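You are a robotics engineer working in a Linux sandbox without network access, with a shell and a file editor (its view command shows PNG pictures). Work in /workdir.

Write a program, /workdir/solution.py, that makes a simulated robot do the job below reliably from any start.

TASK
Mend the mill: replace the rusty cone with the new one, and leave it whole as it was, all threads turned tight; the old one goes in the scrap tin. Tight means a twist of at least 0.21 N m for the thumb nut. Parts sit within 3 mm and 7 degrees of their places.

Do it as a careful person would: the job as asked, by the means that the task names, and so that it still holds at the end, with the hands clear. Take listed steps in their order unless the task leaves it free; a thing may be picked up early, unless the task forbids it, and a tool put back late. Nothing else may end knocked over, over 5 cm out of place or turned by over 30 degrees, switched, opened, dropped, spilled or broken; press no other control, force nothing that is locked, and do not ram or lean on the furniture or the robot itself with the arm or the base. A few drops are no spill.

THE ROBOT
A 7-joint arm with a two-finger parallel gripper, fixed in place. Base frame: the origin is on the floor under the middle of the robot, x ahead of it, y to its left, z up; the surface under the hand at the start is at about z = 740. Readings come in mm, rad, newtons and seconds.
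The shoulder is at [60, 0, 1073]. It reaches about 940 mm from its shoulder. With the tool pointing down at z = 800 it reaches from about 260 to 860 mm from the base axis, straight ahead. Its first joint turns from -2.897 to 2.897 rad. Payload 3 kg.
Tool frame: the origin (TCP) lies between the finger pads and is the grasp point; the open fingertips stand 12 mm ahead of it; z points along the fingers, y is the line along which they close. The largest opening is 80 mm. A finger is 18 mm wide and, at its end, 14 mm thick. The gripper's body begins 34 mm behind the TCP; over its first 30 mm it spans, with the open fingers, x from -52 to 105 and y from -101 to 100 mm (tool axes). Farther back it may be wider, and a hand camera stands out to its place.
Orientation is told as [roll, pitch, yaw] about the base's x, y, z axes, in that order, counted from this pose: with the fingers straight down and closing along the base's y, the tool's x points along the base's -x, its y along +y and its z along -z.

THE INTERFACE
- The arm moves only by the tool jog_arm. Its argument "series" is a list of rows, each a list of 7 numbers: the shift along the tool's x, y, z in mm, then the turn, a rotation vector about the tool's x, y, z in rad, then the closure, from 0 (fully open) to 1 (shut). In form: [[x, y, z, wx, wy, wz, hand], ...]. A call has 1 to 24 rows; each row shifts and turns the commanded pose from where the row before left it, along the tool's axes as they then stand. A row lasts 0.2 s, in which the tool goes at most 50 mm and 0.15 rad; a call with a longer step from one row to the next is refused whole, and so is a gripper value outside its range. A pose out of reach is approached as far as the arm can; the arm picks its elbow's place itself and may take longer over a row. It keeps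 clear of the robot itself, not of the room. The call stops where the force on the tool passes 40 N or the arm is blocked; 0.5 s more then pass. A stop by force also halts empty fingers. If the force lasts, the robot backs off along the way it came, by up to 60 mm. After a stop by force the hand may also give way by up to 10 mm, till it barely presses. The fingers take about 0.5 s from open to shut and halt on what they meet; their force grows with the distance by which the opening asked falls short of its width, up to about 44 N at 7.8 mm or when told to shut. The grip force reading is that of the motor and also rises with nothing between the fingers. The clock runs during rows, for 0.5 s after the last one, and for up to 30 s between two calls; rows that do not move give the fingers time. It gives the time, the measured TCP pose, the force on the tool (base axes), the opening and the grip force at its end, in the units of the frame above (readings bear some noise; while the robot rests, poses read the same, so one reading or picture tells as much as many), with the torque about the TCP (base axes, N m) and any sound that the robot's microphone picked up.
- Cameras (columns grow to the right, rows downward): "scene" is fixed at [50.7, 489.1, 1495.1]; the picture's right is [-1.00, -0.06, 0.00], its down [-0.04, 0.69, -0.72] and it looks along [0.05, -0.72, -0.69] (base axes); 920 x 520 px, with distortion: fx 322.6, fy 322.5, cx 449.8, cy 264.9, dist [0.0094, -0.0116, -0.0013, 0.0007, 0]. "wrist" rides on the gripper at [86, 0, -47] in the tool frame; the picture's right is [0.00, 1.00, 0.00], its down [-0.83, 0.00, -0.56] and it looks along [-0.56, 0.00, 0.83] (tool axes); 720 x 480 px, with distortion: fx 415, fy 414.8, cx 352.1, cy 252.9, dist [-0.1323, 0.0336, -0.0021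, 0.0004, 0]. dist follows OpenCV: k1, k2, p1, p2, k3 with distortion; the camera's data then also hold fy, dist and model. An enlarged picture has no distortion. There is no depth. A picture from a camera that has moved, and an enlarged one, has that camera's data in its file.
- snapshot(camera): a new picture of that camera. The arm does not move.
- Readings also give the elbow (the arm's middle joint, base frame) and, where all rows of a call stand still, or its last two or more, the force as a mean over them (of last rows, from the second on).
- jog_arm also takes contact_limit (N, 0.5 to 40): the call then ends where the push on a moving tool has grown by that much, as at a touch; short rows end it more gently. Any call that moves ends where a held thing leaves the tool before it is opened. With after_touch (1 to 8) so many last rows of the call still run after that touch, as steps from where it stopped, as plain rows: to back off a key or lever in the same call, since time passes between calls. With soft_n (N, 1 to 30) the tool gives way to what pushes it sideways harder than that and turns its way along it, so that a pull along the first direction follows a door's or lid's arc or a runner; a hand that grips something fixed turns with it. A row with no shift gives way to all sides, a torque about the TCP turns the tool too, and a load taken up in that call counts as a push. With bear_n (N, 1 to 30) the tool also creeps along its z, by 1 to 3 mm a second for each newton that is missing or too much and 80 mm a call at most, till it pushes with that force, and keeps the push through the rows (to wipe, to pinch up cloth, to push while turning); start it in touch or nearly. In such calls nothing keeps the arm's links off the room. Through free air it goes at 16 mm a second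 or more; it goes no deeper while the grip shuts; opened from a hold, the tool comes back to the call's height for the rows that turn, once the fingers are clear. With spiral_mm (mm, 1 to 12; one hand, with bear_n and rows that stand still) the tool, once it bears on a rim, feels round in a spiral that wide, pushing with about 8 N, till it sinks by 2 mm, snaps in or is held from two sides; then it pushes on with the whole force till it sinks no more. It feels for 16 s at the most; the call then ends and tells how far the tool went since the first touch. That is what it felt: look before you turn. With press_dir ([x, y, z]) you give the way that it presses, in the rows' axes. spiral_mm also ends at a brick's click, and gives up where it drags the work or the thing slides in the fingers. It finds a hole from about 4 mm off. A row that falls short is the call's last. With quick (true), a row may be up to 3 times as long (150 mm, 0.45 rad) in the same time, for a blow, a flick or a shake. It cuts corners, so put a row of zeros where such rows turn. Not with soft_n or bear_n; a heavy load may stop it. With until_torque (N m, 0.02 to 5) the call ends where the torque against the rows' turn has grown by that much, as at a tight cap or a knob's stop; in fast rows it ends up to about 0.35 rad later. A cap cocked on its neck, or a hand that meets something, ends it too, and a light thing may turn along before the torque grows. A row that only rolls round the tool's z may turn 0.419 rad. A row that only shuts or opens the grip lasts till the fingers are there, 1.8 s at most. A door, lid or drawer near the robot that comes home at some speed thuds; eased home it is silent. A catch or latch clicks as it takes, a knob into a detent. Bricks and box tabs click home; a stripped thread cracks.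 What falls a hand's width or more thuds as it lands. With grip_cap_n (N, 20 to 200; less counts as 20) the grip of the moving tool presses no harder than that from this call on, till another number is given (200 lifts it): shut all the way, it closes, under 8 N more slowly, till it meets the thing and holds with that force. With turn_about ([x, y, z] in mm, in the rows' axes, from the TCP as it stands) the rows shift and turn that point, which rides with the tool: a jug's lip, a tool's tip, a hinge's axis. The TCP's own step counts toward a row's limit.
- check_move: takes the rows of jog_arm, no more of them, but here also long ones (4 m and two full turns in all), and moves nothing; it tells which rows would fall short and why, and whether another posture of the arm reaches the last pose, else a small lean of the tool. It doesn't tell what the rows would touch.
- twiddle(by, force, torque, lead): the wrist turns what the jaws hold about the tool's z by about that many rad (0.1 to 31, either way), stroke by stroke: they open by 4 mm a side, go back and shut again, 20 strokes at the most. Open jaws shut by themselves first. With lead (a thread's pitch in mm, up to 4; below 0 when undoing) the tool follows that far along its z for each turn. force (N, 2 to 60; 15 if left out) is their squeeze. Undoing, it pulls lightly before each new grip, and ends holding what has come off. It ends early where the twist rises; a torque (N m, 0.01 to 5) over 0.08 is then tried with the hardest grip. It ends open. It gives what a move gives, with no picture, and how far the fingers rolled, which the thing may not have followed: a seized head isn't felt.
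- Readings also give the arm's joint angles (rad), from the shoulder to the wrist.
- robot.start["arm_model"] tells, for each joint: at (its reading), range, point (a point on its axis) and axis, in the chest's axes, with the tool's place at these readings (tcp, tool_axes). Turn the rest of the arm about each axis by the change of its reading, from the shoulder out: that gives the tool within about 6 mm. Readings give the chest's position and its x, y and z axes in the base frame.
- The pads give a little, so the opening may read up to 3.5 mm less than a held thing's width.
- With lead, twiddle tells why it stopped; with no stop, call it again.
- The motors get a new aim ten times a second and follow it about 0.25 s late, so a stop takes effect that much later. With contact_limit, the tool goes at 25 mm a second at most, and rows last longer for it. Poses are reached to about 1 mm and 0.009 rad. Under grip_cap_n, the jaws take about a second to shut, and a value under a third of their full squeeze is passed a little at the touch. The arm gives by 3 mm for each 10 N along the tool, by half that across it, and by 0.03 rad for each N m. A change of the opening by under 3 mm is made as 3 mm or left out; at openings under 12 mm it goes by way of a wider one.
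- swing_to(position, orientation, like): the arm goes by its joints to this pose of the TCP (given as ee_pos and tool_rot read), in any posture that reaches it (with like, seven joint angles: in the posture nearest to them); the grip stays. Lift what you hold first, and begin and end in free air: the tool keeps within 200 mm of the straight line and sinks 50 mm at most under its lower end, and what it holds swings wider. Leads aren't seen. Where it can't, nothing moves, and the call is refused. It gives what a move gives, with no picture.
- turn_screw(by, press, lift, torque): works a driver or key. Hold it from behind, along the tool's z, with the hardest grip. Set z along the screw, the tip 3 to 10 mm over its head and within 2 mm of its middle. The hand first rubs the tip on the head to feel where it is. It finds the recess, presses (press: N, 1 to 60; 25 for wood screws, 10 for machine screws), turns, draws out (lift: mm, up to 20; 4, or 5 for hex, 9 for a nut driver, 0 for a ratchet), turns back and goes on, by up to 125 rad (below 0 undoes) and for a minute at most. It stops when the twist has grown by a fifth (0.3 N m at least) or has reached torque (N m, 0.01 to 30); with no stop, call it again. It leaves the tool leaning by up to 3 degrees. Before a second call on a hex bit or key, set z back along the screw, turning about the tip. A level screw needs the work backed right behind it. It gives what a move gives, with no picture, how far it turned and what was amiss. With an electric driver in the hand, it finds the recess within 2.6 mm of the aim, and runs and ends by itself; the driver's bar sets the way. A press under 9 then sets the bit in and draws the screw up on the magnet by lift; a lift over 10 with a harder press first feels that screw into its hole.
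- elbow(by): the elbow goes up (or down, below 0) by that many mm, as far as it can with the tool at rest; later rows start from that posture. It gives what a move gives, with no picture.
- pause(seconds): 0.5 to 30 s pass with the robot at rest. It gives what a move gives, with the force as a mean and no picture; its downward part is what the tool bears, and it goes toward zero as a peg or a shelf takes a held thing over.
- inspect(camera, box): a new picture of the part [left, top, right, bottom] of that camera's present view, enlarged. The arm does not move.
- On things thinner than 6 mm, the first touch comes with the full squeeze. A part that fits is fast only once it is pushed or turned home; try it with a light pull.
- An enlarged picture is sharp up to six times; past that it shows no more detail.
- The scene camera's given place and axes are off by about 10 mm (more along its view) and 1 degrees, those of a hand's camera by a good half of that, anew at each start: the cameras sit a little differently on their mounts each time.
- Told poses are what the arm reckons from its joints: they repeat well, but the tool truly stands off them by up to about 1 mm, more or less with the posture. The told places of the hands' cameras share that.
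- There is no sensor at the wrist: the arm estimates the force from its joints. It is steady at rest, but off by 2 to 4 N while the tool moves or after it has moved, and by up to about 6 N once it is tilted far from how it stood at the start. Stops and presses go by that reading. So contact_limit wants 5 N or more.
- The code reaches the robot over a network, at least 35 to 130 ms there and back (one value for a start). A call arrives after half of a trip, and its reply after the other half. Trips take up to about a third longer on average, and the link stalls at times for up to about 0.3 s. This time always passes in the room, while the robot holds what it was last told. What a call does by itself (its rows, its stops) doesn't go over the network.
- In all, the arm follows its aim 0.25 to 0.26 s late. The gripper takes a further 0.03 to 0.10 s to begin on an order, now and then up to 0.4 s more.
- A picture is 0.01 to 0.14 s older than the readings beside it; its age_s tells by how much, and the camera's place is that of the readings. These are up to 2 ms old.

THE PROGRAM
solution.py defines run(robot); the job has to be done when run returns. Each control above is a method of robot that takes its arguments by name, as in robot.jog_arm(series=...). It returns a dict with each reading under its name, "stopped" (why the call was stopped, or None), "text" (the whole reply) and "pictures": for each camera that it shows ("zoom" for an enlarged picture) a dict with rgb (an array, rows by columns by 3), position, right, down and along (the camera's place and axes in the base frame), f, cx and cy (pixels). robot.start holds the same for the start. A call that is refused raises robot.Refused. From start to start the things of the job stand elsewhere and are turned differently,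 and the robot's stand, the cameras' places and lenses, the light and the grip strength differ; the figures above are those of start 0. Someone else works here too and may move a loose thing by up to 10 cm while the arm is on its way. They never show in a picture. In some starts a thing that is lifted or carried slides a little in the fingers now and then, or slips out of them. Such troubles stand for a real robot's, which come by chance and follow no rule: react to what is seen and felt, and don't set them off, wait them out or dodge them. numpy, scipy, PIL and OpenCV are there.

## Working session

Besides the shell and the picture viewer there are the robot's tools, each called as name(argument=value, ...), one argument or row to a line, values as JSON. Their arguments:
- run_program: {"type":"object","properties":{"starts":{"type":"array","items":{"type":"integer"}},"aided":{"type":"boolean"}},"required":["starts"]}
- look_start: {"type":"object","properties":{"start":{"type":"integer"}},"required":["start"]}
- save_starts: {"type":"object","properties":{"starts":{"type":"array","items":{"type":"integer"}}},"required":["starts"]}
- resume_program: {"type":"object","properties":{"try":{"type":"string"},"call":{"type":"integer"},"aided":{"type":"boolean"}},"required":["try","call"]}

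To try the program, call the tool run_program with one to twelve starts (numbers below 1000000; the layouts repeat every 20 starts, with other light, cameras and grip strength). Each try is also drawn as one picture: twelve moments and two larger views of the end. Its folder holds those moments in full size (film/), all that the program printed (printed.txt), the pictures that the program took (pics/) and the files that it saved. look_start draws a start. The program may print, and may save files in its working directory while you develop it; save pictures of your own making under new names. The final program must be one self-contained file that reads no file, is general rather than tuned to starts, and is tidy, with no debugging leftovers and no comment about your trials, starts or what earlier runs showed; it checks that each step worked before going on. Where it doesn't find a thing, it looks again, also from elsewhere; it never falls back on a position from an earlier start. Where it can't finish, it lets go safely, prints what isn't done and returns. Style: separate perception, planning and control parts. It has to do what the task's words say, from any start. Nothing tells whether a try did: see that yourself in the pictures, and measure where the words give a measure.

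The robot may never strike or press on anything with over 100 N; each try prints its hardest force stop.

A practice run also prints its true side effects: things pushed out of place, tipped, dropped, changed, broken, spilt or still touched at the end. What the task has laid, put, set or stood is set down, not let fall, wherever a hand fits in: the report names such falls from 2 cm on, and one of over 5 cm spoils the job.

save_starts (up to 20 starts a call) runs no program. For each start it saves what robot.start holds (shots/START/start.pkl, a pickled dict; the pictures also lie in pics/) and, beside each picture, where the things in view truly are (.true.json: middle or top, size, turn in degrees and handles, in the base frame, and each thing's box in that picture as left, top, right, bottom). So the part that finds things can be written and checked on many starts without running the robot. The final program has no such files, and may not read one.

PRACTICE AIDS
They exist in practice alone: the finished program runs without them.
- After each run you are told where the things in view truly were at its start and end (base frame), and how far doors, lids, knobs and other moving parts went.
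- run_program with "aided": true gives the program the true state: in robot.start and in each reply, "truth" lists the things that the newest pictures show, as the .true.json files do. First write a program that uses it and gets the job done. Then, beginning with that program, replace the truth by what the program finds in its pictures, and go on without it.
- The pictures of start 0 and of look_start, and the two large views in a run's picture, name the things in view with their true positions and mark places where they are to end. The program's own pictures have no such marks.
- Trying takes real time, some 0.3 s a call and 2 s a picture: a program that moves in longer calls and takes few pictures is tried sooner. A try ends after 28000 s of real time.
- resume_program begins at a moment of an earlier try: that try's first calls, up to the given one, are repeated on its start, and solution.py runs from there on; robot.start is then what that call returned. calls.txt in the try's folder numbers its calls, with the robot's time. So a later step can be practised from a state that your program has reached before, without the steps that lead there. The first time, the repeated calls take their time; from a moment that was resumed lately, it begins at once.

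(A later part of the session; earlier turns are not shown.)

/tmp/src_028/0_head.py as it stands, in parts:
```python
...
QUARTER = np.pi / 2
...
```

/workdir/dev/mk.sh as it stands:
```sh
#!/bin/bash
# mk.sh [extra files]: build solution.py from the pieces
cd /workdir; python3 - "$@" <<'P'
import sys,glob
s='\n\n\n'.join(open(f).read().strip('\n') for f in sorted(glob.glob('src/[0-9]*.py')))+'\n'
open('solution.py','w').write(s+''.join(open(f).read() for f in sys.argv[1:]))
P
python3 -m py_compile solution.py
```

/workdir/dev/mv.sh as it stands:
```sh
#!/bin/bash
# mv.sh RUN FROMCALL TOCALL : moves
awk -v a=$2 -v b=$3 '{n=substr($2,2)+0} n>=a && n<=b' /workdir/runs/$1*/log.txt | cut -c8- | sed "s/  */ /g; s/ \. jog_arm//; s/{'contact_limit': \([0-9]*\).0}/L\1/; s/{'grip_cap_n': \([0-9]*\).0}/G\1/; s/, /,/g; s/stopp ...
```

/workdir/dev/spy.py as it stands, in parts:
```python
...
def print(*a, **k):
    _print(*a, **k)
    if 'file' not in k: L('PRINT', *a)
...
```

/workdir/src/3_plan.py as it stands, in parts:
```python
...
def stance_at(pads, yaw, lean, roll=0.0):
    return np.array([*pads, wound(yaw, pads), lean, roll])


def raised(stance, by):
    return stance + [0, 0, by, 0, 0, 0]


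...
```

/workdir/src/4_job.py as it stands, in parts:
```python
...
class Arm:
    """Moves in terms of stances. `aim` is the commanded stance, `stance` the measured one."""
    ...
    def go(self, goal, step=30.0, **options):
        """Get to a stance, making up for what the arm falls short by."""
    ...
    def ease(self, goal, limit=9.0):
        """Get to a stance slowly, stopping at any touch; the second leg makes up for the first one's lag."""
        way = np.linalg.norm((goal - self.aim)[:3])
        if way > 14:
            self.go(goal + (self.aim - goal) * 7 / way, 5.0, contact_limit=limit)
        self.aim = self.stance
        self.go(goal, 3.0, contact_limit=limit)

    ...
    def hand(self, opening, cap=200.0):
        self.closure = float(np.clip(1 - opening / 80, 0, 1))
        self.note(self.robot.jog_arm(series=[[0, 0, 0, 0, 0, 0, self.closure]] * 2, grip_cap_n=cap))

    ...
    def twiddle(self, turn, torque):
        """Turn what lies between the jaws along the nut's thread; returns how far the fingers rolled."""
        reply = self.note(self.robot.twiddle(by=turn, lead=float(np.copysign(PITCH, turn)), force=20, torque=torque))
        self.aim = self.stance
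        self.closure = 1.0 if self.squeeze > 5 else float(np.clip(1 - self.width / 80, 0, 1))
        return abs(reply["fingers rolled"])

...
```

run_program(
  starts=[25,22,23,24,26,27,28,29,30,31,33,35],
  aided=true,
)

```text
start 25: the program ran to its end; ended at 1149 s after 469 calls; force stops 0; side effects: none; picture: runs/032_start25/film.png
truly, at the start (base frame, mm): cone middle [710.0, 81.0, 752.0], turned -7.0 degrees; mill housing middle [660.0, 225.0, 814.0], turned -90.0 degrees; seed hopper middle [660.0, 225.0, 852.0], turned -90.0 degrees; hopper lid middle [660.0, 225.0, 886.0], turned -90.0 degrees; mill crank middle [660.0, 194.0, 915.0], turned -90.0 degrees; thumb nut middle [660.0, 225.0, 919.0], turned -90.0 degrees; scrap tin top [854.0, 392.0, 744.0], turned -94.0 degrees; swivel cover middle [425.0, 385.0, 752.0], turned -92.0 degrees
truly, at the end (base frame, mm): mill housing middle [659.0, 224.0, 814.0], turned -90.0 degrees; seed hopper middle [660.0, 224.0, 852.0], turned -90.0 degrees; hopper lid middle [660.0, 225.0, 886.0], turned -91.0 degrees; mill crank middle [658.0, 195.0, 915.0], turned -95.0 degrees; thumb nut middle [660.0, 225.0, 919.0], turned 52.0 degrees; rusty cone middle [836.0, 393.0, 756.0], turned 149.0 degrees; scrap tin top [854.0, 392.0, 744.0], turned -94.0 degrees; poppy mill middle [655.0, 225.0, 832.0], turned -90.0 degrees; red slider middle [605.0, 85.0, 753.0], turned -100.0 degrees; mill leaflet middle [890.0, 16.0, 873.0], turned -92.0 degrees; scrap tin middle [854.0, 392.0, 751.0], turned -94.0 degrees; swivel cover middle [425.0, 385.0, 752.0], turned -92.0 degrees
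The mill is mended and the rusty cone is in the scrap tin.

start 22: the program ran to its end; ended at 1485 s after 612 calls; force stops 0; side effects: none; picture: runs/032_start22/film.png
truly, at the start (base frame, mm): cone middle [592.0, 115.0, 752.0], turned 105.0 degrees; mill housing middle [660.0, 325.0, 814.0], turned -90.0 degrees; seed hopper middle [660.0, 325.0, 852.0], turned -90.0 degrees; hopper lid middle [660.0, 325.0, 886.0], turned -90.0 degrees; mill crank middle [660.0, 294.0, 915.0], turned -90.0 degrees; thumb nut middle [660.0, 325.0, 919.0], turned -90.0 degrees; scrap tin top [663.0, 483.0, 744.0], turned -100.0 degrees
truly, at the end (base frame, mm): mill housing middle [659.0, 325.0, 814.0], turned -90.0 degrees; seed hopper middle [659.0, 325.0, 852.0], turned -133.0 degrees; hopper lid middle [659.0, 325.0, 886.0], turned -92.0 degrees; mill crank middle [658.0, 295.0, 915.0], turned -94.0 degrees; thumb nut middle [660.0, 325.0, 919.0], turned -34.0 degrees; rusty cone middle [665.0, 484.0, 756.0], turned -46.0 degrees; scrap tin top [663.0, 483.0, 744.0], turned -100.0 degrees; poppy mill middle [655.0, 325.0, 832.0], turned -90.0 degrees; mill leaflet middle [877.0, 255.0, 873.0], turned -97.0 degrees; red slider middle [605.0, 185.0, 753.0], turned -100.0 degrees; scrap tin middle [663.0, 483.0, 751.0], turned -100.0 degrees; swivel cover middle [425.0, 485.0, 752.0], turned -92.0 degrees
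Trying again: the arm was stopped in row 11: the held thing left the tool; the commanded pose is now the measured one.
Trying again: the fingers missed the hopper.
Trying again: the arm was stopped in row 7: the held thing left the tool; the commanded pose is now the measured one.
The mill is mended and the rusty cone is in the scrap tin.

start 23: the program ran to its end; ended at 1110 s after 496 calls; force stops 0; side effects: poppymill body is still touched; picture: runs/032_start23/film.png
truly, at the start (base frame, mm): cone middle [771.0, -103.0, 752.0], turned -159.0 degrees; mill housing middle [660.0, 125.0, 814.0], turned -90.0 degrees; seed hopper middle [660.0, 125.0, 852.0], turned -90.0 degrees; hopper lid middle [660.0, 125.0, 886.0], turned -90.0 degrees; mill crank middle [660.0, 94.0, 915.0], turned -90.0 degrees; thumb nut middle [660.0, 125.0, 919.0], turned -90.0 degrees; scrap tin top [719.0, 354.0, 744.0], turned -72.0 degrees; red slider middle [605.0, -15.0, 753.0], turned -100.0 degrees; poppy mill middle [655.0, 125.0, 832.0], turned -90.0 degrees; swivel cover middle [425.0, 285.0, 752.0], turned -92.0 degrees
truly, at the end (base frame, mm): cone middle [714.0, -83.0, 752.0], turned -158.0 degrees; grinding ring middle [380.0, 46.0, 753.0], turned -60.0 degrees; mill housing middle [479.0, -54.0, 766.0], turned -90.0 degrees; feed worm middle [519.0, 46.0, 767.0], turned -90.0 degrees; seed hopper middle [480.0, 166.0, 768.0], turned -90.0 degrees; hopper lid middle [520.0, 405.0, 752.0], turned -60.0 degrees; mill crank middle [639.0, -132.0, 757.0], turned -92.0 degrees; thumb nut middle [581.0, 305.0, 749.0], turned 126.0 degrees; rusty cone middle [719.0, 354.0, 756.0], turned -120.0 degrees; scrap tin top [719.0, 354.0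, 744.0], turned -72.0 degrees; red slider middle [605.0, -15.0, 753.0], turned -100.0 degrees; pin cap middle [710.0, -253.0, 748.0], turned -90.0 degrees; pin cap middle [640.0, -253.0, 748.0], turned -90.0 degrees; poppy mill middle [654.0, 128.0, 832.0], turned -90.0 degrees; pin cap middle [570.0, -253.0, 748.0], turned -90.0 degrees; mill leaflet middle [944.0, 25.0, 873.0], turned -90.0 degrees
Trying again: the arm was stopped in row 6: the held thing left the tool; the commanded pose is now the measured one.
Trying again: the arm fell short of its aim.
Trying again: the arm was stopped in row 14: the arm was blocked (forearm on something outside); the commanded pose is now the measured one.
Trying again: the arm was stopped in row 14: the arm was blocked; the commanded pose is now the measured one.
Trying again: the arm was stopped in row 14: the arm was blocked; the commanded pose is now the measured one.
Trying again: the arm was stopped in row 14: the arm was blocked (forearm on something outside); the commanded pose is now the measured one.
Trying again: the arm was stopped in row 14: the arm was blocked (forearm on something outside); the commanded pose is now the measured one.
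Trying again: the arm was stopped in row 14: the arm was blocked; the commanded pose is now the measured one.
Trying again: the arm was stopped in row 14: the arm was blocked (forearm on something outside); the commanded pose is now the measured one.
Trying again: the arm was stopped in row 13: the arm was blocked; the commanded pose is now the measured one.
Trying again: the arm was stopped in row 14: the arm was blocked; the commanded pose is now the measured one.
Trying again: the arm was stopped in row 14: the arm was blocked (forearm on something outside); the commanded pose is now the measured one.
Trying again: the arm was stopped in row 14: the arm was blocked; the commanded pose is now the measured one.
Trying again: the arm was stopped in row 14: the arm was blocked; the commanded pose is now the measured one.
Trying again: the arm was stopped in row 14: the arm was blocked; the commanded pose is now the measured one.
Stopped: the new cone is not seated. Not done: the new cone is not seated; the grinding ring is not seated; the housing is not seated; the feed worm is not seated; the hopper is not seated; the lid is not seated; the crank is not seated; the thumb nut is not seated.

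start 24: the program ran to its end; ended at 4551 s after 925 calls; force stops 0; side effects: none; picture: runs/032_start24/film.png
truly, at the start (base frame, mm): cone middle [710.0, -20.0, 752.0], turned -101.0 degrees; mill housing middle [660.0, 125.0, 814.0], turned -90.0 degrees; seed hopper middle [660.0, 125.0, 852.0], turned -90.0 degrees; hopper lid middle [660.0, 125.0, 886.0], turned -90.0 degrees; mill crank middle [660.0, 94.0, 915.0], turned -90.0 degrees; thumb nut middle [660.0, 125.0, 919.0], turned -90.0 degrees; scrap tin top [720.0, 369.0, 744.0], turned -122.0 degrees; poppy mill middle [655.0, 125.0, 832.0], turned -90.0 degrees; red slider middle [605.0, -15.0, 753.0], turned -100.0 degrees; swivel cover middle [425.0, 285.0, 752.0], turned -92.0 degrees; mill leaflet middle [878.0, -37.0, 873.0], turned -97.0 degrees
truly, at the end (base frame, mm): mill housing middle [660.0, 126.0, 814.0], turned -90.0 degrees; seed hopper middle [660.0, 126.0, 852.0], turned -90.0 degrees; hopper lid middle [659.0, 126.0, 886.0], turned -89.0 degrees; mill crank middle [657.0, 95.0, 915.0], turned -95.0 degrees; thumb nut middle [659.0, 125.0, 919.0], turned -129.0 degrees; rusty cone middle [721.0, 370.0, 756.0], turned -120.0 degrees; scrap tin top [720.0, 369.0, 744.0], turned -122.0 degrees; poppy mill middle [654.0, 125.0, 832.0], turned -91.0 degrees; red slider middle [605.0, -15.0, 753.0], turned -100.0 degrees; mill leaflet middle [878.0, -37.0, 873.0], turned -97.0 degrees; scrap tin middle [720.0, 369.0, 751.0], turned -122.0 degrees; swivel cover middle [425.0, 285.0, 752.0], turned -92.0 degrees
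Stopped: the parts do not stay on their seats. Not done: the crank is not seated.

start 26: the program ran to its end; ended at 4847 s after 1080 calls; force stops 0; side effects: none; picture: runs/032_start26/film.png
truly, at the start (base frame, mm): cone middle [780.0, 154.0, 752.0], turned -159.0 degrees; mill housing middle [660.0, 325.0, 814.0], turned -90.0 degrees; seed hopper middle [660.0, 325.0, 852.0], turned -90.0 degrees; hopper lid middle [660.0, 325.0, 886.0], turned -90.0 degrees; mill crank middle [660.0, 294.0, 915.0], turned -90.0 degrees; thumb nut middle [660.0, 325.0, 919.0], turned -90.0 degrees; scrap tin top [714.0, 486.0, 744.0], turned -87.0 degrees
truly, at the end (base frame, mm): mill housing middle [660.0, 326.0, 814.0], turned -90.0 degrees; seed hopper middle [660.0, 327.0, 852.0], turned -92.0 degrees; hopper lid middle [659.0, 327.0, 886.0], turned -98.0 degrees; mill crank middle [658.0, 296.0, 915.0], turned -93.0 degrees; thumb nut middle [659.0, 326.0, 919.0], turned -38.0 degrees; rusty cone middle [707.0, 487.0, 756.0], turned -78.0 degrees; scrap tin top [714.0, 486.0, 744.0], turned -87.0 degrees; poppy mill middle [654.0, 326.0, 832.0], turned -89.0 degrees; red slider middle [605.0, 185.0, 753.0], turned -100.0 degrees; scrap tin middle [714.0, 486.0, 751.0], turned -87.0 degrees; mill leaflet middle [938.0, 295.0, 873.0], turned -90.0 degrees; swivel cover middle [425.0, 485.0, 752.0], turned -92.0 degrees
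Trying again: the arm was stopped in row 7: the held thing left the tool; the commanded pose is now the measured one.
Trying again: the arm has no way there.
Trying again: the arm was stopped in row 4: the held thing left the tool; the commanded pose is now the measured one.
Trying again: the arm was stopped in row 24: the held thing left the tool; the commanded pose is now the measured one.
Trying again: the arm was stopped in row 6: the held thing left the tool; the commanded pose is now the measured one.
Stopped: the parts do not stay on their seats. Not done: the crank is not seated.

start 27: the program ran to its end; ended at 4763 s after 1101 calls; force stops 0; side effects: none; picture: runs/032_start27/film.png
truly, at the start (base frame, mm): cone middle [752.0, -90.0, 752.0], turned 110.0 degrees; mill housing middle [710.0, 125.0, 814.0], turned -90.0 degrees; seed hopper middle [710.0, 125.0, 852.0], turned -90.0 degrees; hopper lid middle [710.0, 125.0, 886.0], turned -90.0 degrees; mill crank middle [710.0, 94.0, 915.0], turned -90.0 degrees; thumb nut middle [710.0, 125.0, 919.0], turned -90.0 degrees; scrap tin top [769.0, 294.0, 744.0], turned -91.0 degrees; swivel cover middle [475.0, 285.0, 752.0], turned -92.0 degrees; poppy mill middle [705.0, 125.0, 832.0], turned -90.0 degrees; red slider middle [655.0, -15.0, 753.0], turned -100.0 degrees
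truly, at the end (base frame, mm): mill housing middle [709.0, 126.0, 814.0], turned -88.0 degrees; seed hopper middle [709.0, 126.0, 852.0], turned -89.0 degrees; hopper lid middle [708.0, 126.0, 886.0], turned -14.0 degrees; mill crank middle [707.0, 95.0, 915.0], turned -93.0 degrees; thumb nut middle [709.0, 126.0, 919.0], turned 142.0 degrees; rusty cone middle [773.0, 294.0, 756.0], turned -44.0 degrees; scrap tin top [769.0, 294.0, 744.0], turned -91.0 degrees; poppy mill middle [704.0, 126.0, 832.0], turned -88.0 degrees; red slider middle [655.0, -15.0, 753.0], turned -100.0 degrees; scrap tin middle [769.0, 294.0, 751.0], turned -91.0 degrees; mill leaflet middle [981.0, 57.0, 873.0], turned -90.0 degrees; swivel cover middle [475.0, 285.0, 752.0], turned -92.0 degrees; pin cap middle [690.0, -253.0, 748.0], turned -90.0 degrees; pin cap middle [760.0, -253.0, 748.0], turned -90.0 degrees; pin cap middle [620.0, -253.0, 748.0], turned -90.0 degrees
Trying again: the arm was stopped in row 4: the held thing left the tool; the commanded pose is now the measured one.
Trying again: the feed worm has left the fingers.
Trying again: the arm was stopped in row 5: the held thing left the tool; the commanded pose is now the measured one.
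CRASH KeyboardInterrupt('call limit')     if _S['n'] > _S.get('limit', 1100): raise KeyboardInterrupt('call limit')

start 28: the program ran to its end; ended at 1066 s after 432 calls; force stops 0; side effects: none; picture: runs/032_start28/film.png
truly, at the start (base frame, mm): cone middle [677.0, 92.0, 752.0], turned -28.0 degrees; mill housing middle [660.0, 225.0, 814.0], turned -90.0 degrees; seed hopper middle [660.0, 225.0, 852.0], turned -90.0 degrees; hopper lid middle [660.0, 225.0, 886.0], turned -90.0 degrees; mill crank middle [660.0, 194.0, 915.0], turned -90.0 degrees; thumb nut middle [660.0, 225.0, 919.0], turned -90.0 degrees; scrap tin top [709.0, 448.0, 744.0], turned -127.0 degrees; red slider middle [605.0, 85.0, 753.0], turned -100.0 degrees; swivel cover middle [425.0, 385.0, 752.0], turned -92.0 degrees; poppy mill middle [655.0, 225.0, 832.0], turned -90.0 degrees
truly, at the end (base frame, mm): mill housing middle [661.0, 226.0, 814.0], turned -90.0 degrees; seed hopper middle [661.0, 226.0, 852.0], turned -90.0 degrees; hopper lid middle [661.0, 226.0, 886.0], turned -92.0 degrees; mill crank middle [659.0, 195.0, 915.0], turned -93.0 degrees; thumb nut middle [660.0, 225.0, 919.0], turned -130.0 degrees; rusty cone middle [709.0, 447.0, 756.0], turned -100.0 degrees; scrap tin top [709.0, 448.0, 744.0], turned -127.0 degrees; poppy mill middle [655.0, 225.0, 832.0], turned -90.0 degrees; mill leaflet middle [873.0, 142.0, 873.0], turned -96.0 degrees; red slider middle [605.0, 85.0, 753.0], turned -100.0 degrees; scrap tin middle [709.0, 448.0, 751.0], turned -127.0 degrees; swivel cover middle [425.0, 385.0, 752.0], turned -92.0 degrees
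The mill is mended and the rusty cone is in the scrap tin.

start 29: the program ran to its end; ended at 4765 s after 1004 calls; force stops 0; side effects: none; picture: runs/032_start29/film.png
truly, at the start (base frame, mm): cone middle [667.0, -39.0, 752.0], turned -141.0 degrees; mill housing middle [660.0, 225.0, 814.0], turned -90.0 degrees; seed hopper middle [660.0, 225.0, 852.0], turned -90.0 degrees; hopper lid middle [660.0, 225.0, 886.0], turned -90.0 degrees; mill crank middle [660.0, 194.0, 915.0], turned -90.0 degrees; thumb nut middle [660.0, 225.0, 919.0], turned -90.0 degrees; scrap tin top [665.0, 452.0, 744.0], turned -114.0 degrees; red slider middle [605.0, 85.0, 753.0], turned -100.0 degrees
truly, at the end (base frame, mm): mill housing middle [659.0, 226.0, 814.0], turned -90.0 degrees; seed hopper middle [660.0, 227.0, 852.0], turned -94.0 degrees; hopper lid middle [660.0, 226.0, 886.0], turned -95.0 degrees; mill crank middle [658.0, 195.0, 915.0], turned -94.0 degrees; thumb nut middle [660.0, 226.0, 919.0], turned -125.0 degrees; rusty cone middle [666.0, 451.0, 756.0], turned -113.0 degrees; scrap tin top [665.0, 452.0, 744.0], turned -114.0 degrees; poppy mill middle [655.0, 226.0, 832.0], turned -90.0 degrees; red slider middle [605.0, 85.0, 753.0], turned -100.0 degrees; mill leaflet middle [953.0, 152.0, 873.0], turned -90.0 degrees; scrap tin middle [665.0, 452.0, 751.0], turned -114.0 degrees; swivel cover middle [425.0, 385.0, 752.0], turned -92.0 degrees
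Trying again: the arm was stopped in row 24: the held thing left the tool; the commanded pose is now the measured one.
Stopped: the parts do not stay on their seats. Not done: the crank is not seated.

start 30: the program ran to its end; ended at 4308 s after 1079 calls; force stops 0; side effects: none; picture: runs/032_start30/film.png
truly, at the start (base frame, mm): cone middle [669.0, -168.0, 752.0], turned 67.0 degrees; mill housing middle [660.0, 125.0, 814.0], turned -90.0 degrees; seed hopper middle [660.0, 125.0, 852.0], turned -90.0 degrees; hopper lid middle [660.0, 125.0, 886.0], turned -90.0 degrees; mill crank middle [660.0, 94.0, 915.0], turned -90.0 degrees; thumb nut middle [660.0, 125.0, 919.0], turned -90.0 degrees; scrap tin top [739.0, 283.0, 744.0], turned -104.0 degrees; swivel cover middle [425.0, 285.0, 752.0], turned -92.0 degrees
truly, at the end (base frame, mm): mill housing middle [660.0, 126.0, 814.0], turned -89.0 degrees; seed hopper middle [660.0, 126.0, 852.0], turned -88.0 degrees; hopper lid middle [659.0, 126.0, 886.0], turned -84.0 degrees; mill crank middle [660.0, 93.0, 912.0], turned -89.0 degrees; thumb nut middle [659.0, 125.0, 926.0], turned -21.0 degrees; poppy mill middle [654.0, 125.0, 832.0], turned -89.0 degrees; red slider middle [605.0, -15.0, 753.0], turned -100.0 degrees; scrap tin middle [739.0, 283.0, 751.0], turned -104.0 degrees; mill leaflet middle [940.0, 49.0, 873.0], turned -87.0 degrees; swivel cover middle [425.0, 285.0, 752.0], turned -92.0 degrees; pin cap middle [640.0, -253.0, 748.0], turned -90.0 degrees; pin cap middle [710.0, -253.0, 748.0], turned -90.0 degrees; pin cap middle [570.0, -253.0, 748.0], turned -90.0 degrees
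Trying again: the arm was stopped in row 6: the held thing left the tool; the commanded pose is now the measured one.
Trying again: the arm has no way there.
Trying again: the arm was stopped in row 4: the held thing left the tool; the commanded pose is now the measured one.
Trying again: the arm has no way there.
Trying again: the arm has no way there.
Trying again: the arm has no way there.
Trying again: the arm has no way there.
Trying again: the arm has no way there.
Trying again: the arm has no way there.
Trying again: the arm has no way there.
Trying again: the arm has no way there.
Trying again: the arm has no way there.
Trying again: the arm has no way there.
Trying again: the arm has no way there.
Trying again: the arm has no way there.
Trying again: the arm has no way there.
Trying again: the arm has no way there.
Stopped: the thumb nut is not on the table. Not done: the crank is not seated; the thumb nut is not seated.

start 31: the program ran to its end; ended at 1142 s after 480 calls; force stops 0; side effects: none; picture: runs/032_start31/film.png
truly, at the start (base frame, mm): cone middle [684.0, 62.0, 752.0], turned 69.0 degrees; mill housing middle [660.0, 225.0, 814.0], turned -90.0 degrees; seed hopper middle [660.0, 225.0, 852.0], turned -90.0 degrees; hopper lid middle [660.0, 225.0, 886.0], turned -90.0 degrees; mill crank middle [660.0, 194.0, 915.0], turned -90.0 degrees; thumb nut middle [660.0, 225.0, 919.0], turned -90.0 degrees; scrap tin top [671.0, 465.0, 744.0], turned -82.0 degrees; pin cap middle [570.0, -153.0, 748.0], turned -90.0 degrees; swivel cover middle [571.0, -220.0, 752.0], turned -90.0 degrees; yellow slider middle [555.0, -295.0, 753.0], turned -90.0 degrees; pin cap middle [640.0, -153.0, 748.0], turned -90.0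 degrees
truly, at the end (base frame, mm): mill housing middle [660.0, 225.0, 814.0], turned -89.0 degrees; seed hopper middle [660.0, 224.0, 852.0], turned -89.0 degrees; hopper lid middle [659.0, 225.0, 886.0], turned -1.0 degrees; mill crank middle [658.0, 194.0, 915.0], turned -93.0 degrees; thumb nut middle [660.0, 225.0, 919.0], turned -128.0 degrees; rusty cone middle [672.0, 465.0, 756.0], turned -106.0 degrees; scrap tin top [671.0, 465.0, 744.0], turned -82.0 degrees; poppy mill middle [655.0, 225.0, 832.0], turned -90.0 degrees; mill leaflet middle [883.0, 110.0, 873.0], turned -93.0 degrees; red slider middle [605.0, 85.0, 753.0], turned -100.0 degrees; scrap tin middle [671.0, 465.0, 751.0], turned -82.0 degrees; swivel cover middle [425.0, 385.0, 752.0], turned -92.0 degrees
Trying again: the arm was stopped in row 14: the held thing left the tool; the commanded pose is now the measured one.
Trying again: the arm was stopped in row 4: the held thing left the tool; the commanded pose is now the measured one.
The mill is mended and the rusty cone is in the scrap tin.

start 33: the program ran to its end; ended at 1168 s after 474 calls; force stops 0; side effects: none; picture: runs/032_start33/film.png
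truly, at the start (base frame, mm): cone middle [713.0, -62.0, 752.0], turned 127.0 degrees; mill housing middle [660.0, 75.0, 814.0], turned -90.0 degrees; seed hopper middle [660.0, 75.0, 852.0], turned -90.0 degrees; hopper lid middle [660.0, 75.0, 886.0], turned -90.0 degrees; mill crank middle [660.0, 44.0, 915.0], turned -90.0 degrees; thumb nut middle [660.0, 75.0, 919.0], turned -90.0 degrees; scrap tin top [714.0, 337.0, 744.0], turned -117.0 degrees; red slider middle [605.0, -65.0, 753.0], turned -100.0 degrees
truly, at the end (base frame, mm): mill housing middle [661.0, 75.0, 814.0], turned -90.0 degrees; seed hopper middle [661.0, 75.0, 852.0], turned -92.0 degrees; hopper lid middle [661.0, 75.0, 886.0], turned -94.0 degrees; mill crank middle [659.0, 45.0, 915.0], turned -93.0 degrees; thumb nut middle [660.0, 75.0, 919.0], turned 29.0 degrees; rusty cone middle [716.0, 338.0, 756.0], turned -120.0 degrees; scrap tin top [714.0, 337.0, 744.0], turned -117.0 degrees; poppy mill middle [655.0, 75.0, 832.0], turned -90.0 degrees; red slider middle [605.0, -65.0, 753.0], turned -100.0 degrees; mill leaflet middle [946.0, -19.0, 873.0], turned -91.0 degrees; scrap tin middle [714.0, 337.0, 751.0], turned -117.0 degrees; swivel cover middle [425.0, 235.0, 752.0], turned -92.0 degrees
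Trying again: the fingers missed the crank.
The mill is mended and the rusty cone is in the scrap tin.

start 35: the program ran to its end; ended at 1127 s after 471 calls; force stops 0; side effects: none; picture: runs/032_start35/film.png
truly, at the start (base frame, mm): cone middle [773.0, -89.0, 752.0], turned -91.0 degrees; mill housing middle [710.0, 75.0, 814.0], turned -90.0 degrees; seed hopper middle [710.0, 75.0, 852.0], turned -90.0 degrees; hopper lid middle [710.0, 75.0, 886.0], turned -90.0 degrees; mill crank middle [710.0, 44.0, 915.0], turned -90.0 degrees; thumb nut middle [710.0, 75.0, 919.0], turned -90.0 degrees; scrap tin top [790.0, 342.0, 744.0], turned -62.0 degrees; poppy mill middle [705.0, 75.0, 832.0], turned -90.0 degrees
truly, at the end (base frame, mm): mill housing middle [711.0, 75.0, 814.0], turned -90.0 degrees; seed hopper middle [711.0, 75.0, 852.0], turned -90.0 degrees; hopper lid middle [710.0, 75.0, 886.0], turned -90.0 degrees; mill crank middle [710.0, 45.0, 915.0], turned -91.0 degrees; thumb nut middle [710.0, 75.0, 919.0], turned 52.0 degrees; rusty cone middle [791.0, 342.0, 756.0], turned -105.0 degrees; scrap tin top [790.0, 342.0, 744.0], turned -62.0 degrees; poppy mill middle [705.0, 75.0, 832.0], turned -90.0 degrees; mill leaflet middle [943.0, 19.0, 873.0], turned -94.0 degrees; red slider middle [655.0, -65.0, 753.0], turned -100.0 degrees; scrap tin middle [790.0, 342.0, 751.0], turned -62.0 degrees; swivel cover middle [475.0, 235.0, 752.0], turned -92.0 degrees
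The mill is mended and the rusty cone is in the scrap tin.
```

```bash
cd /workdir; for s in 24 26 27 29 30; do echo "-- $s"; grep -E 'recognise crank|crank error' runs/032_start$s/log.txt | cut -c8- | sed 's/  */ /g; s/recognise crank True//; s/spot [^]]*\] //' | cut -c1-190 | head -7; done; for s in 25 22 28 31 33 35; do grep -h 'crank error' runs/032_start$s/log.txt; done
```

```text
-- 24
#27  pics 4 6 true [660.0, 94.0, 915.0] 0 -90.0 sup [ 0. 64. 70. 60. 68. 62.] on the shaft err [ 0.3 0.5 -0.8] tilt 0/1 yaw -90.0/-90
-- 26
#27  pics 4 6 true [660.0, 294.0, 915.0] 0 -90.0 sup [59. 49. 54. 58. 55. 55.] on the shaft err [ 0.8 -0.4 -0.1] tilt 0/1 yaw -90.0/-90
#419  pics 55 4 true [478.0, 397.0, 757.0] 0 -67.0 sup [76. 67. 71. 79.] on the table err [ 0.5 -0.3 0.3] tilt 0/0 yaw -67.0/-67
#474  pics 69 4 true [409.0, 198.0, 751.0] 90 -166.0 sup [57. 62. 57. 54.] on the table err [1.1 0.2 1.2] tilt 90/90 yaw -166.0/-166
#500  pics 73 4 true [481.0, 325.0, 757.0] 0 -164.0 sup [68. 66. 67. 66.] on the table err [ 0.7 -0.3 0.3] tilt 0/0 yaw -164.0/-164
-- 27
#27  pics 4 6 true [710.0, 94.0, 915.0] 0 -90.0 sup [44. 65. 65. 0. 61. 59.] on the shaft err [ 0. -0.3 -1.3] tilt 0/1 yaw -90.0/-90
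#630  pics 88 4 true [706.0, 95.0, 915.0] 0 -96.0 sup [52. 57. 66. 62.] on the shaft err [ 0.3 -0.6 -0.8] tilt 0/0 yaw -96.0/-96
#630 crank error -6.8
-- 29
#27  pics 4 6 true [660.0, 194.0, 915.0] 0 -90.0 sup [58. 58. 60. 52. 54. 56.] on the shaft err [-0. -0.1 0.3] tilt 0/1 yaw -90.0/-90
-- 30
#27  pics 4 6 true [660.0, 94.0, 915.0] 0 -90.0 sup [ 0. 66. 65. 61. 71. 62.] on the shaft err [-0.1 -0.1 -1.1] tilt 0/1 yaw -90.0/-90
#559  pics 79 4 true [554.0, 304.0, 757.0] 0 -73.0 sup [71. 66. 74. 71.] on the table err [ 0.1 0.4 -0.4] tilt 0/0 yaw -73.0/-72
1149.1 #469   crank error -4.8
1485.1 #612   crank error -4.2
1066.2 #432   crank error -2.6
1142.0 #480   crank error -3.8
1168.1 #474   crank error -3.4
1127.0 #471   crank error -1.0
```

```bash
cd /workdir; grep -E 'crank' runs/032_start24/log.txt | grep -v '==' | cut -c8- | sed 's/  */ /g; s/recognise crank True//; s/spot [^]]*\] //' | cut -c1-170 | head -24
```

```text
#27  pics 4 6 true [660.0, 94.0, 915.0] 0 -90.0 sup [ 0. 64. 70. 60. 68. 62.] on the shaft err [ 0.3 0.5 -0.8] tilt 0/1 yaw -90.0/-90
#58 confirm crank True pic 12 [659.9 126. 897.5] sup 0.61 on the shaft err [ 0.1 0.2 -1.4] tilt 8/7 yaw -90.0/-90
#58 grasp crank mill [659.9 124.7 908.5] [-78.3 0. 0. ] 42
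#70 lower crank -0.6
#75 confirm crank True pic 13 [ 641.6 -102.7 739.5] sup 0.64 on the table err [ 0.7 0.3 -0.5] tilt 0/0 yaw -90.0/-90
#392 confirm crank True pic 50 [ 641.5 -102.7 739.5] sup 0.65 on the table err [ 0.6 0.3 -0.5] tilt 0/0 yaw -90.0/-90
#392 grasp crank mill [ 641.5 -102.7 750.5] [-84.1 0. 0. ] 42
#409 lower crank 0.1
#414 confirm crank True pic 52 [660.3 125.7 897.5] sup 0.61 seated err [-0. 0.3 -1.7] tilt 8/6 yaw -83.0/-84
#925 PRINT Stopped: the parts do not stay on their seats. Not done: the crank is not seated.
```

```bash
cd /workdir; W=230 dev/mv.sh 032_start24 414 446 | grep -v "jog_arm\|^#[0-9]* [0-9]* \[" | head -40; for s in 25 22 28 31 33 35 27; do grep -E 'confirm crank.*seated|crank error' runs/032_start$s/log.txt | tail -2 | sed 's/.*tilt/tilt/' | tr '\n' ' '; grep -A12 '== screw_on' runs/032_start$s/log.txt | grep twiddle | head -3 | sed 's/.* g [0-9.]* //' | cut -c1-150 | awk '{printf "%s ", $(NF-4)} END {print ""}'; done; cat dev/res.py
```

```text
#414 confirm mill True pic 52 [660.3 125.7 739.5] sup 0.65 0.2 
#414 confirm crank True pic 52 [660.3 125.7 897.5] sup 0.61 seated err [-0. 0.3 -1.7] tilt 8/6 yaw -83.0/-84
#414 == bring thumb nut seated
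#414 == take thumb nut seated False
#417 confirm thumb nut True pic 53 [580.5 305.4 739.5] sup 0.80 on the table err [-0.5 0.4 -0.5] tilt 0/0 yaw -54.0/36
#417 grasp thumb nut mill [580.5 305.4 751. ] [-39.1 0. 0. ] 48
#418 2 G200 [575.6,310.3,867.1] [0.0,0.0,-0.686] F [0.3,-0.6,-0.3] w 48.3 g 0.1 q3 -0.0 elb 1323
#421 5 L9 [580.8,305.3,761.9] [0.0,0.002,-0.686] F [-0.8,-0.5,1.4] w 48.3 g 0.1 q3 -0.0 elb 1268
#422 4 L9 [581.3,305.4,753.8] [-0.002,0.002,-0.677] F [-0.2,-0.8,1.0] w 48.3 g 0.1 q3 -0.0 elb 1263
#423 2 G30 [581.3,305.4,753.7] [-0.002,0.002,-0.677] F [-0.1,-1.0,0.9] w 28.8 g 30.0 q3 -0.0 elb 1263
#424 6 L14 [580.7,305.6,778.5] [-0.002,0.002,-0.677] F [0.7,-1.6,-0.7] w 28.8 g 30.3 q3 -0.0 elb 1278
#424 == seat
#427 confirm mill True pic 54 [660.3 125.6 739.5] sup 0.62 0.2 
#430 3 L9 [660.6,125.1,945.8] [0.0,0.002,-1.297] F [-0.9,-1.6,-0.5] w 28.8 g 30.6 q3 -0.2 elb 1343
#431 12 L6 [660.7,125.1,932.1] [0.0,0.002,-1.297] F [-3.2,0.7,-0.9] w 28.8 g 30.5 q3 -0.2 elb 1339
#431 == screw_on [660.4 125.1 920.8 -1.3 0. -0. ]
#432 7 L6 [660.3,125.6,931.2] [0.001,0.002,-1.297] F [-2.4,-0.2,-1.4] w 28.8 g 29.6 row 3: TOUCH
#433 2 G200 [660.9,124.8,931.2] [0.0,0.002,-1.297] F [-2.5,-0.2,-2.1] w 41.8 g 0.0 q3 -0.2 elb 1339
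#434 2 L9 [659.8,125.8,930.0] [0.001,0.002,-1.297] F [-1.7,-0.1,-0.3] w 41.8 g 0.1 q3 -0.2 elb 1339
#435 . twiddle 0 {'by': 31,'lead': 1.25,'force': 20,'torque': 0.35} [660.0,126.2,927.2] [0.009,0.008,-1.655] F [-0.5,0.7,-1.1] w 46.0 g 0.0 16.057 q3 -0.2 elb 1339
#436 2 G200 [660.0,126.2,927.1] [0.009,0.008,-1.655] F [-0.5,0.8,-1.0] w 42.0 g 0.1 q3 -0.2 elb 1339
#437 2 L9 [660.1,126.0,927.2] [0.002,0.002,-1.655] F [0.2,-0.2,-0.7] w 42.0 g 0.0 q3 -0.2 elb 1338
#438 . twiddle 0 {'by': 31,'lead': 1.25,'force': 20,'torque': 0.35} [660.1,126.3,924.5] [0.002,0.016,-1.662] F [-0.1,-1.7,0.5] w 44.9 g 0.1 15.708 q3 -0.2 elb 1338
#439 2 G200 [660.1,126.3,924.5] [0.002,0.016,-1.662] F [-0.1,-1.8,0.7] w 42.0 g 0.0 q3 -0.2 elb 1338
#440 2 L9 [660.8,125.9,924.6] [-0.002,-0.003,-1.66] F [0.4,0.2,1.7] w 42.0 g 0.1 q3 -0.2 elb 1337
#441 . twiddle 0 {'by': 31,'lead': 1.25,'force': 20,'torque': 0.35} [660.7,125.4,924.7] [0.0,0.002,2.344] F [-2.0,-1.1,-0.8] w 44.7 g 0.0 the twist at the wrist rose to the torque asked for 10.21 q3 0.2 elb 1337
#442 2 G200 [660.7,125.4,924.7] [0.0,0.002,2.344] F [-1.8,-1.1,-0.8] w 58.8 g 0.0 q3 0.2 elb 1337
#443 7 L14 [660.6,125.4,950.5] [0.0,0.002,2.344] F [-3.6,-2.1,0.0] w 58.8 g 0.0 q3 0.2 elb 1345
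#446 confirm mill True pic 55 [660.5 125.8 739.5] sup 0.65 -0.2 
#446 confirm thumb nut True pic 55 [660.5 125.8 909.4] sup 0.77 seated err [ 0.5 0.8 -0.6] tilt 0/0 yaw -150.0/-0
#446 == bring thumb nut on the table
#446 == take thumb nut on the table False
tilt 8/7 yaw -87.0/-86 1149.1 #469   crank error -4.8 16.581 15.708 5.777 
tilt 8/6 yaw -87.0/-87 1485.1 #612   crank error -4.2 17.104 15.708 7.086 
tilt 8/7 yaw -85.0/-86 1066.2 #432   crank error -2.6 16.057 16.232 5.69 
tilt 8/6 yaw -86.0/-86 1142.0 #480   crank error -3.8 16.581 15.708 5.76 
tilt 8/6 yaw -85.0/-86 1168.1 #474   crank error -3.4 16.93 15.708 10.577 
tilt 8/8 yaw -84.0/-85 1127.0 #471   crank error -1.0 16.581 15.708 5.411 
1488.7 #630   crank error -6.8 tilt 7/6 yaw -78.0/-78 16.406 15.708 7.086 
import sys,zlib,base64,re
run,step=sys.argv[1],int(sys.argv[2])
import glob,os
sys.path.insert(0,'/workdir/dev')
lines=[l for l in open(glob.glob(f'/workdir/runs/{run}*')[0]+'/log.txt') if '== bring' in l]
l=lines[step] ; n=int(re.search(r'#(\d+)',l).group(1)); first=int(sys.argv[3]) if len(sys.argv)>3 else 0
d=glob.glob(f'/workdir/runs/{run}*')[0]
b=base64.b64encode(zlib.compress(open(f'{d}/state{n}.pkl','rb').read())).decode()
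open('/workdir/dev/resume.py','w').write(f"\nimport zlib,base64\n_RESUME=(zlib.decompress(base64.b64decode('{b}')),{step+first},{n})\n")
print(l.strip()); print(os.path.basename(d),n); print(open(d+'/calls.txt').read().split('\n')[n-1])
```

```bash
cd /workdir; cat > dev/probe.py <<'E'

def run(robot):
    arm = Arm(robot); arm.closure = 1 - 42 / 80
    def tell(tag):
        T = {t['name']: t for t in robot.snapshot(camera='scene')['truth']}
        T.update({t['name']: t for t in robot.snapshot(camera='wrist')['truth']})
        print(tag, *[(k[-6:], T[k].get('centre'), T[k].get('yaw'), T[k].get('tilt')) for k in ('mill crank', 'thumb nut', 'poppy mill') if k in T], arm.stopped[:60])
    nut = arm.stance * [1, 1, 1, 1, 0, 0]; nut[2] = 740 + 170 + 11.5
    def knob():
        arm.hand(48); arm.go(raised(arm.aim, 45))
        k = stance_at((nut[0], nut[1] - 64, 740 + 158 + 27), -QUARTER, 0)
        arm.go(raised(k, 45)); arm.ease(k); arm.hand(0, 20); r = robot.pause(seconds=1); print('force', r['wrist_force'], r['width'], r['ee_pos']); tell('held')
        arm.hand(42); arm.go(raised(k, 45)); tell('let go'); arm.go(raised(nut, 45)); arm.ease(nut)
    tell('start')
    print(arm.twiddle(31, 0.05)); tell('snug')
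    knob()
    print(arm.twiddle(31, 0.35)); tell('tight')
    knob()
    print(arm.twiddle(31, 0.35)); tell('tight again')
E
dev/mk.sh dev/probe.py; sed -n 440,441p runs/032_start24/calls.txt | cut -c1-150
```

```text
440 1012.4 s jog_arm
441 1089.9 s twiddle
```

resume_program(
  try="032_start24",
  call=440,
  aided=true,
)

```text
start 24: the program ran to its end; ended at 1175 s after 43 calls; force stops 0; side effects: none; picture: runs/033_start24/film.png
truly, at the start (base frame, mm): cone middle [710.0, -20.0, 752.0], turned -101.0 degrees; mill housing middle [660.0, 125.0, 814.0], turned -90.0 degrees; seed hopper middle [660.0, 125.0, 852.0], turned -90.0 degrees; hopper lid middle [660.0, 125.0, 886.0], turned -90.0 degrees; mill crank middle [660.0, 94.0, 915.0], turned -90.0 degrees; thumb nut middle [660.0, 125.0, 919.0], turned -90.0 degrees; scrap tin top [720.0, 369.0, 744.0], turned -122.0 degrees; poppy mill middle [655.0, 125.0, 832.0], turned -90.0 degrees; red slider middle [605.0, -15.0, 753.0], turned -100.0 degrees; swivel cover middle [425.0, 285.0, 752.0], turned -92.0 degrees; mill leaflet middle [878.0, -37.0, 873.0], turned -97.0 degrees
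truly, at the end (base frame, mm): mill housing middle [661.0, 126.0, 814.0], turned -90.0 degrees; seed hopper middle [661.0, 125.0, 852.0], turned -91.0 degrees; hopper lid middle [660.0, 125.0, 886.0], turned -93.0 degrees; mill crank middle [659.0, 95.0, 915.0], turned -92.0 degrees; thumb nut middle [660.0, 125.0, 919.0], turned -144.0 degrees; rusty cone middle [721.0, 370.0, 756.0], turned -120.0 degrees; scrap tin top [720.0, 369.0, 744.0], turned -122.0 degrees; poppy mill middle [655.0, 125.0, 832.0], turned -90.0 degrees; red slider middle [605.0, -15.0, 753.0], turned -100.0 degrees; mill leaflet middle [878.0, -37.0, 873.0], turned -97.0 degrees; scrap tin middle [720.0, 369.0, 751.0], turned -122.0 degrees; swivel cover middle [425.0, 285.0, 752.0], turned -92.0 degrees; pin cap middle [640.0, -253.0, 748.0], turned -90.0 degrees; pin cap middle [710.0, -253.0, 748.0], turned -90.0 degrees
start (' crank', [660.0, 94.0, 914.0], -91.0, 3) ('mb nut', [660.0, 125.0, 920.0], -109.0, 0) ('y mill', [655.0, 125.0, 832.0], -90.0, 0) 
2.147
snug (' crank', [660.0, 94.0, 914.0], -91.0, 2) ('mb nut', [660.0, 125.0, 920.0], 129.0, 0) ('y mill', [655.0, 125.0, 832.0], -90.0, 0) the twist at the wrist rose to the torque asked for
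force [-0.9, 0.7, 1.8] 19.3 [661.2, 61.6, 928.4]
held (' crank', [661.0, 94.0, 914.0], -90.0, 2) ('mb nut', [660.0, 125.0, 920.0], 129.0, 0) ('y mill', [655.0, 125.0, 832.0], -90.0, 0) 
let go (' crank', [661.0, 94.0, 914.0], -90.0, 2) ('mb nut', [660.0, 125.0, 920.0], 129.0, 0) ('y mill', [655.0, 125.0, 832.0], -90.0, 0) 
4.416
tight (' crank', [660.0, 95.0, 915.0], -91.0, 0) ('mb nut', [660.0, 125.0, 919.0], -132.0, 0) ('y mill', [655.0, 125.0, 832.0], -90.0, 0) the twist at the wrist rose to the torque asked for
force [-3.6, -1.7, 2.4] 19.5 [660.2, 61.9, 928.1]
held (' crank', [660.0, 95.0, 915.0], -90.0, 0) ('mb nut', [660.0, 125.0, 919.0], -131.0, 0) ('y mill', [655.0, 125.0, 832.0], -90.0, 0) 
let go (' crank', [660.0, 95.0, 915.0], -90.0, 0) ('mb nut', [660.0, 125.0, 919.0], -131.0, 0) ('y mill', [655.0, 125.0, 832.0], -90.0, 0) 
3.91
tight again (' crank', [659.0, 95.0, 915.0], -92.0, 0) ('mb nut', [660.0, 125.0, 919.0], -144.0, 0) ('y mill', [655.0, 125.0, 832.0], -90.0, 0) the twist at the wrist rose to the torque asked for
```

```bash
cd /workdir; grep -n -m3 "no way there" runs/032_start30/log.txt | cut -c1-60; grep -m1 -B7 -A1 "no way there" runs/032_start30/log.txt | cut -c8- | sed 's/  */ /g' | cut -c1-260; echo; grep -B6 "no way there" runs/032_start30/log.txt | tail -9 | cut -c8- | sed 's/  */ /g' | cut -c1-260; echo; grep -m1 -B7 "no way there" runs/032_start26/log.txt | cut -c8- | sed 's/  */ /g' | cut -c1-260; echo;  n=$(grep -m1 "fell short" runs/032_start23/log.txt | awk '{print substr($2,2)}'); W=200 dev/mv.sh 032_start23 $((n-14)) $((n+10))
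```

```text
134: 549.9 #175 PRINT Trying again: the arm has no way there
1011:4218.1 #1029 PRINT Trying again: the arm has no way the
1017:4222.0 #1032 PRINT Trying again: the arm has no way the
#170 recognise thumb nut True pics 31 4 spot [499.2 -14.7 754.7] true [499.0, -17.0, 755.0] 90 -95.0 sup [59. 72. 57. 62.] on the table err [-0.4 -0.7 -0.6] tilt 90/90 yaw -95.0/-96
#170 == take thumb nut on the table False
#172 . jog_arm 10 [463.6, 62.2, 835.7] [0.002, 0.876, 1.995] F [0.9, -0.4, 2.1] w 32.0 g 0.0 q3 -0.4 elb 1362
#173 confirm thumb nut True pic 35 [507.7 -18.4 754.4] sup 0.58 on the table err [-0.3 -0.4 -0.6] tilt 90/90 yaw -95.0/-96
#173 grasp thumb nut any [496.7 -17.2 754.4] [174.1 50. 0. ] 48
#174 . jog_arm 2 {'grip_cap_n': 200.0} [463.6, 61.9, 835.8] [0.002, 0.876, 1.997] F [0.9, -0.5, 2.1] w 48.0 g 0.0 q3 -0.4 elb 1362
#175 check_move row 4, 5 (row 4: joint 5 at its end (1 is at the shoulder); short by 10.0 mm and 0.105 rad; no clear posture reaches the last pose from here; it does with the tool turned by [0.175, -0.017, 0.192] rad about the base axes)
#175 PRINT Trying again: the arm has no way there.
#175 == recover

#1064 == set_down on the table
#1065 check_move row 2, 3, 4, 5 (row 2: joint 7 at its end (1 is at the shoulder); short by 23.0 mm and 0.087 rad; another posture of the arm reaches the last pose)
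#1065 PRINT Trying again: the arm has no way there.
#1065 == recover
#1066 . pause 0 {'seconds': 1.5} [659.1, 125.4, 960.5] [0.007, 0.0, -2.136] F [0.6, -0.5, -1.2] w 29.5 g 31.2 q3 0.9 elb 1331
#1067 . jog_arm 2 {'contact_limit': 14.0} [659.1, 125.4, 960.5] [0.007, 0.0, -2.136] F [0.6, -0.4, -1.2] w 29.5 g 31.4 q3 0.9 elb 1331
#1067 == set_down on the table
#1068 check_move row 3, 4, 5, 6, 7, 8, 9 (row 3: joint 7 at its end (1 is at the shoulder); short by 32.0 mm and 0.471 rad; another posture of the arm reaches the last pose)
#1068 PRINT Trying again: the arm has no way there.

#247 confirm mill True pic 33 [660.1 325.3 740.3] sup 0.61 90.2 
#247 == bring grinding ring seated
#247 == take grinding ring seated False
#249 . jog_arm 11 [486.7, 89.8, 872.1] [-0.004, 0.0, 3.138] F [-0.3, 1.1, -0.7] w 52.8 g 0.0 q3 0.2 elb 1384
#250 confirm grinding ring True pic 34 [481.9 89.8 740.3] sup 0.86 on the table err [ 0.9 -0.2 0.3] tilt 0/0 yaw -92.0/0
#250 grasp grinding ring mill [481.9 89.8 772.8] [195. 42. 0.] 72
#251 . jog_arm 2 {'grip_cap_n': 200.0} [486.8, 90.0, 872.1] [-0.004, 0.0, 3.138] F [-0.2, 1.0, -0.6] w 71.8 g 0.0 q3 0.2 elb 1384
#251 PRINT Trying again: the arm has no way there.

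#215 2 G200 [718.1,353.4,766.1] [-0.009,0.735,-1.312] F [0.5,1.1,-1.3] w 51.8 g 0.0 q3 0.3 elb 1148
#216 7 L14 [718.3,353.5,794.5] [-0.009,0.735,-1.312] F [1.1,1.3,-1.4] w 51.8 g 0.1 q3 0.3 elb 1167
#218 5 [738.0,282.0,848.1] [-0.007,0.735,-1.312] F [1.9,0.7,-1.4] w 51.8 g 0.0 q3 0.2 elb 1202
#219 confirm rusty cone True pic 27 [718.6 354.5 743.7] sup 0.79 in the tin err [-0.4 0.5 -0.3] tilt 0/0 yaw -120.0/60
#219 == bring new cone seated
#219 == take new cone seated False
#221 4 [738.0,283.2,930.6] [-0.009,0.735,-1.312] F [2.1,1.1,-0.8] w 51.8 g 0.0 q3 0.2 elb 1241
#222 16 [734.2,-166.0,932.5] [-0.007,0.728,-2.098] F [1.3,-0.7,-0.7] w 51.8 g 0.0 q3 -0.0 elb 1290
#223 4 [733.3,-166.3,847.0] [-0.007,0.728,-2.096] F [0.6,0.5,-0.2] w 51.8 g 0.0 q3 0.0 elb 1252
#224 confirm new cone True pic 28 [ 771. -102.6 739.7] sup 0.47 on the table err [-0. 0.4 -0.3] tilt 0/0 yaw -159.0/0
#224 grasp new cone mill [ 771. -102.6 755.7] [-120. 42. 0.] 58
#225 2 G200 [733.4,-166.3,846.5] [-0.007,0.728,-2.098] F [0.5,0.7,0.2] w 57.9 g 0.1 q3 0.0 elb 1252
#227 5 [769.6,-103.8,789.6] [-0.007,0.728,-2.096] F [0.5,-1.0,0.4] w 57.9 g 0.0 q3 0.1 elb 1208
#228 6 L9 [770.4,-104.1,769.7] [-0.014,0.73,-2.103] F [3.5,0.9,7.2] w 57.9 g 0.1 q3 0.1 elb 1194
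#229 2 L9 [770.9,-104.7,768.1] [0.0,0.733,-2.1] F [4.2,0.2,12.8] w 57.9 g 0.2 q3 0.1 elb 1193
#229 PRINT Trying again: the arm fell short of its aim.
#229 == recover
#230 . pause 0 {'seconds': 1.5} [770.9,-104.7,767.9] [-0.002,0.733,-2.1] F [4.3,0.2,13.0] w 57.9 g 0.0 q3 0.1 elb 1193
#231 6 L14 [768.5,-104.2,782.1] [0.01,0.73,-2.087] F [-0.5,-1.1,0.9] w 57.9 g 0.1 q3 0.1 elb 1205
#231 == take new cone seated True
#231 == find new cone
#233 6 [764.2,-133.2,889.2] [0.009,0.361,-1.7] F [1.3,-0.5,-0.7] w 57.9 g 0.1 q3 -0.1 elb 1247
#234 2 [766.3,-133.6,894.2] [0.0,0.365,-1.704] F [0.8,-0.7,-0.5] w 57.9 g 0.0 q3 -0.1 elb 1245
#237 9 [755.7,-86.2,896.1] [0.002,0.002,-0.841] F [-0.2,-0.5,0.3] w 57.9 g 0.0 q3 -0.1 elb 1271
```

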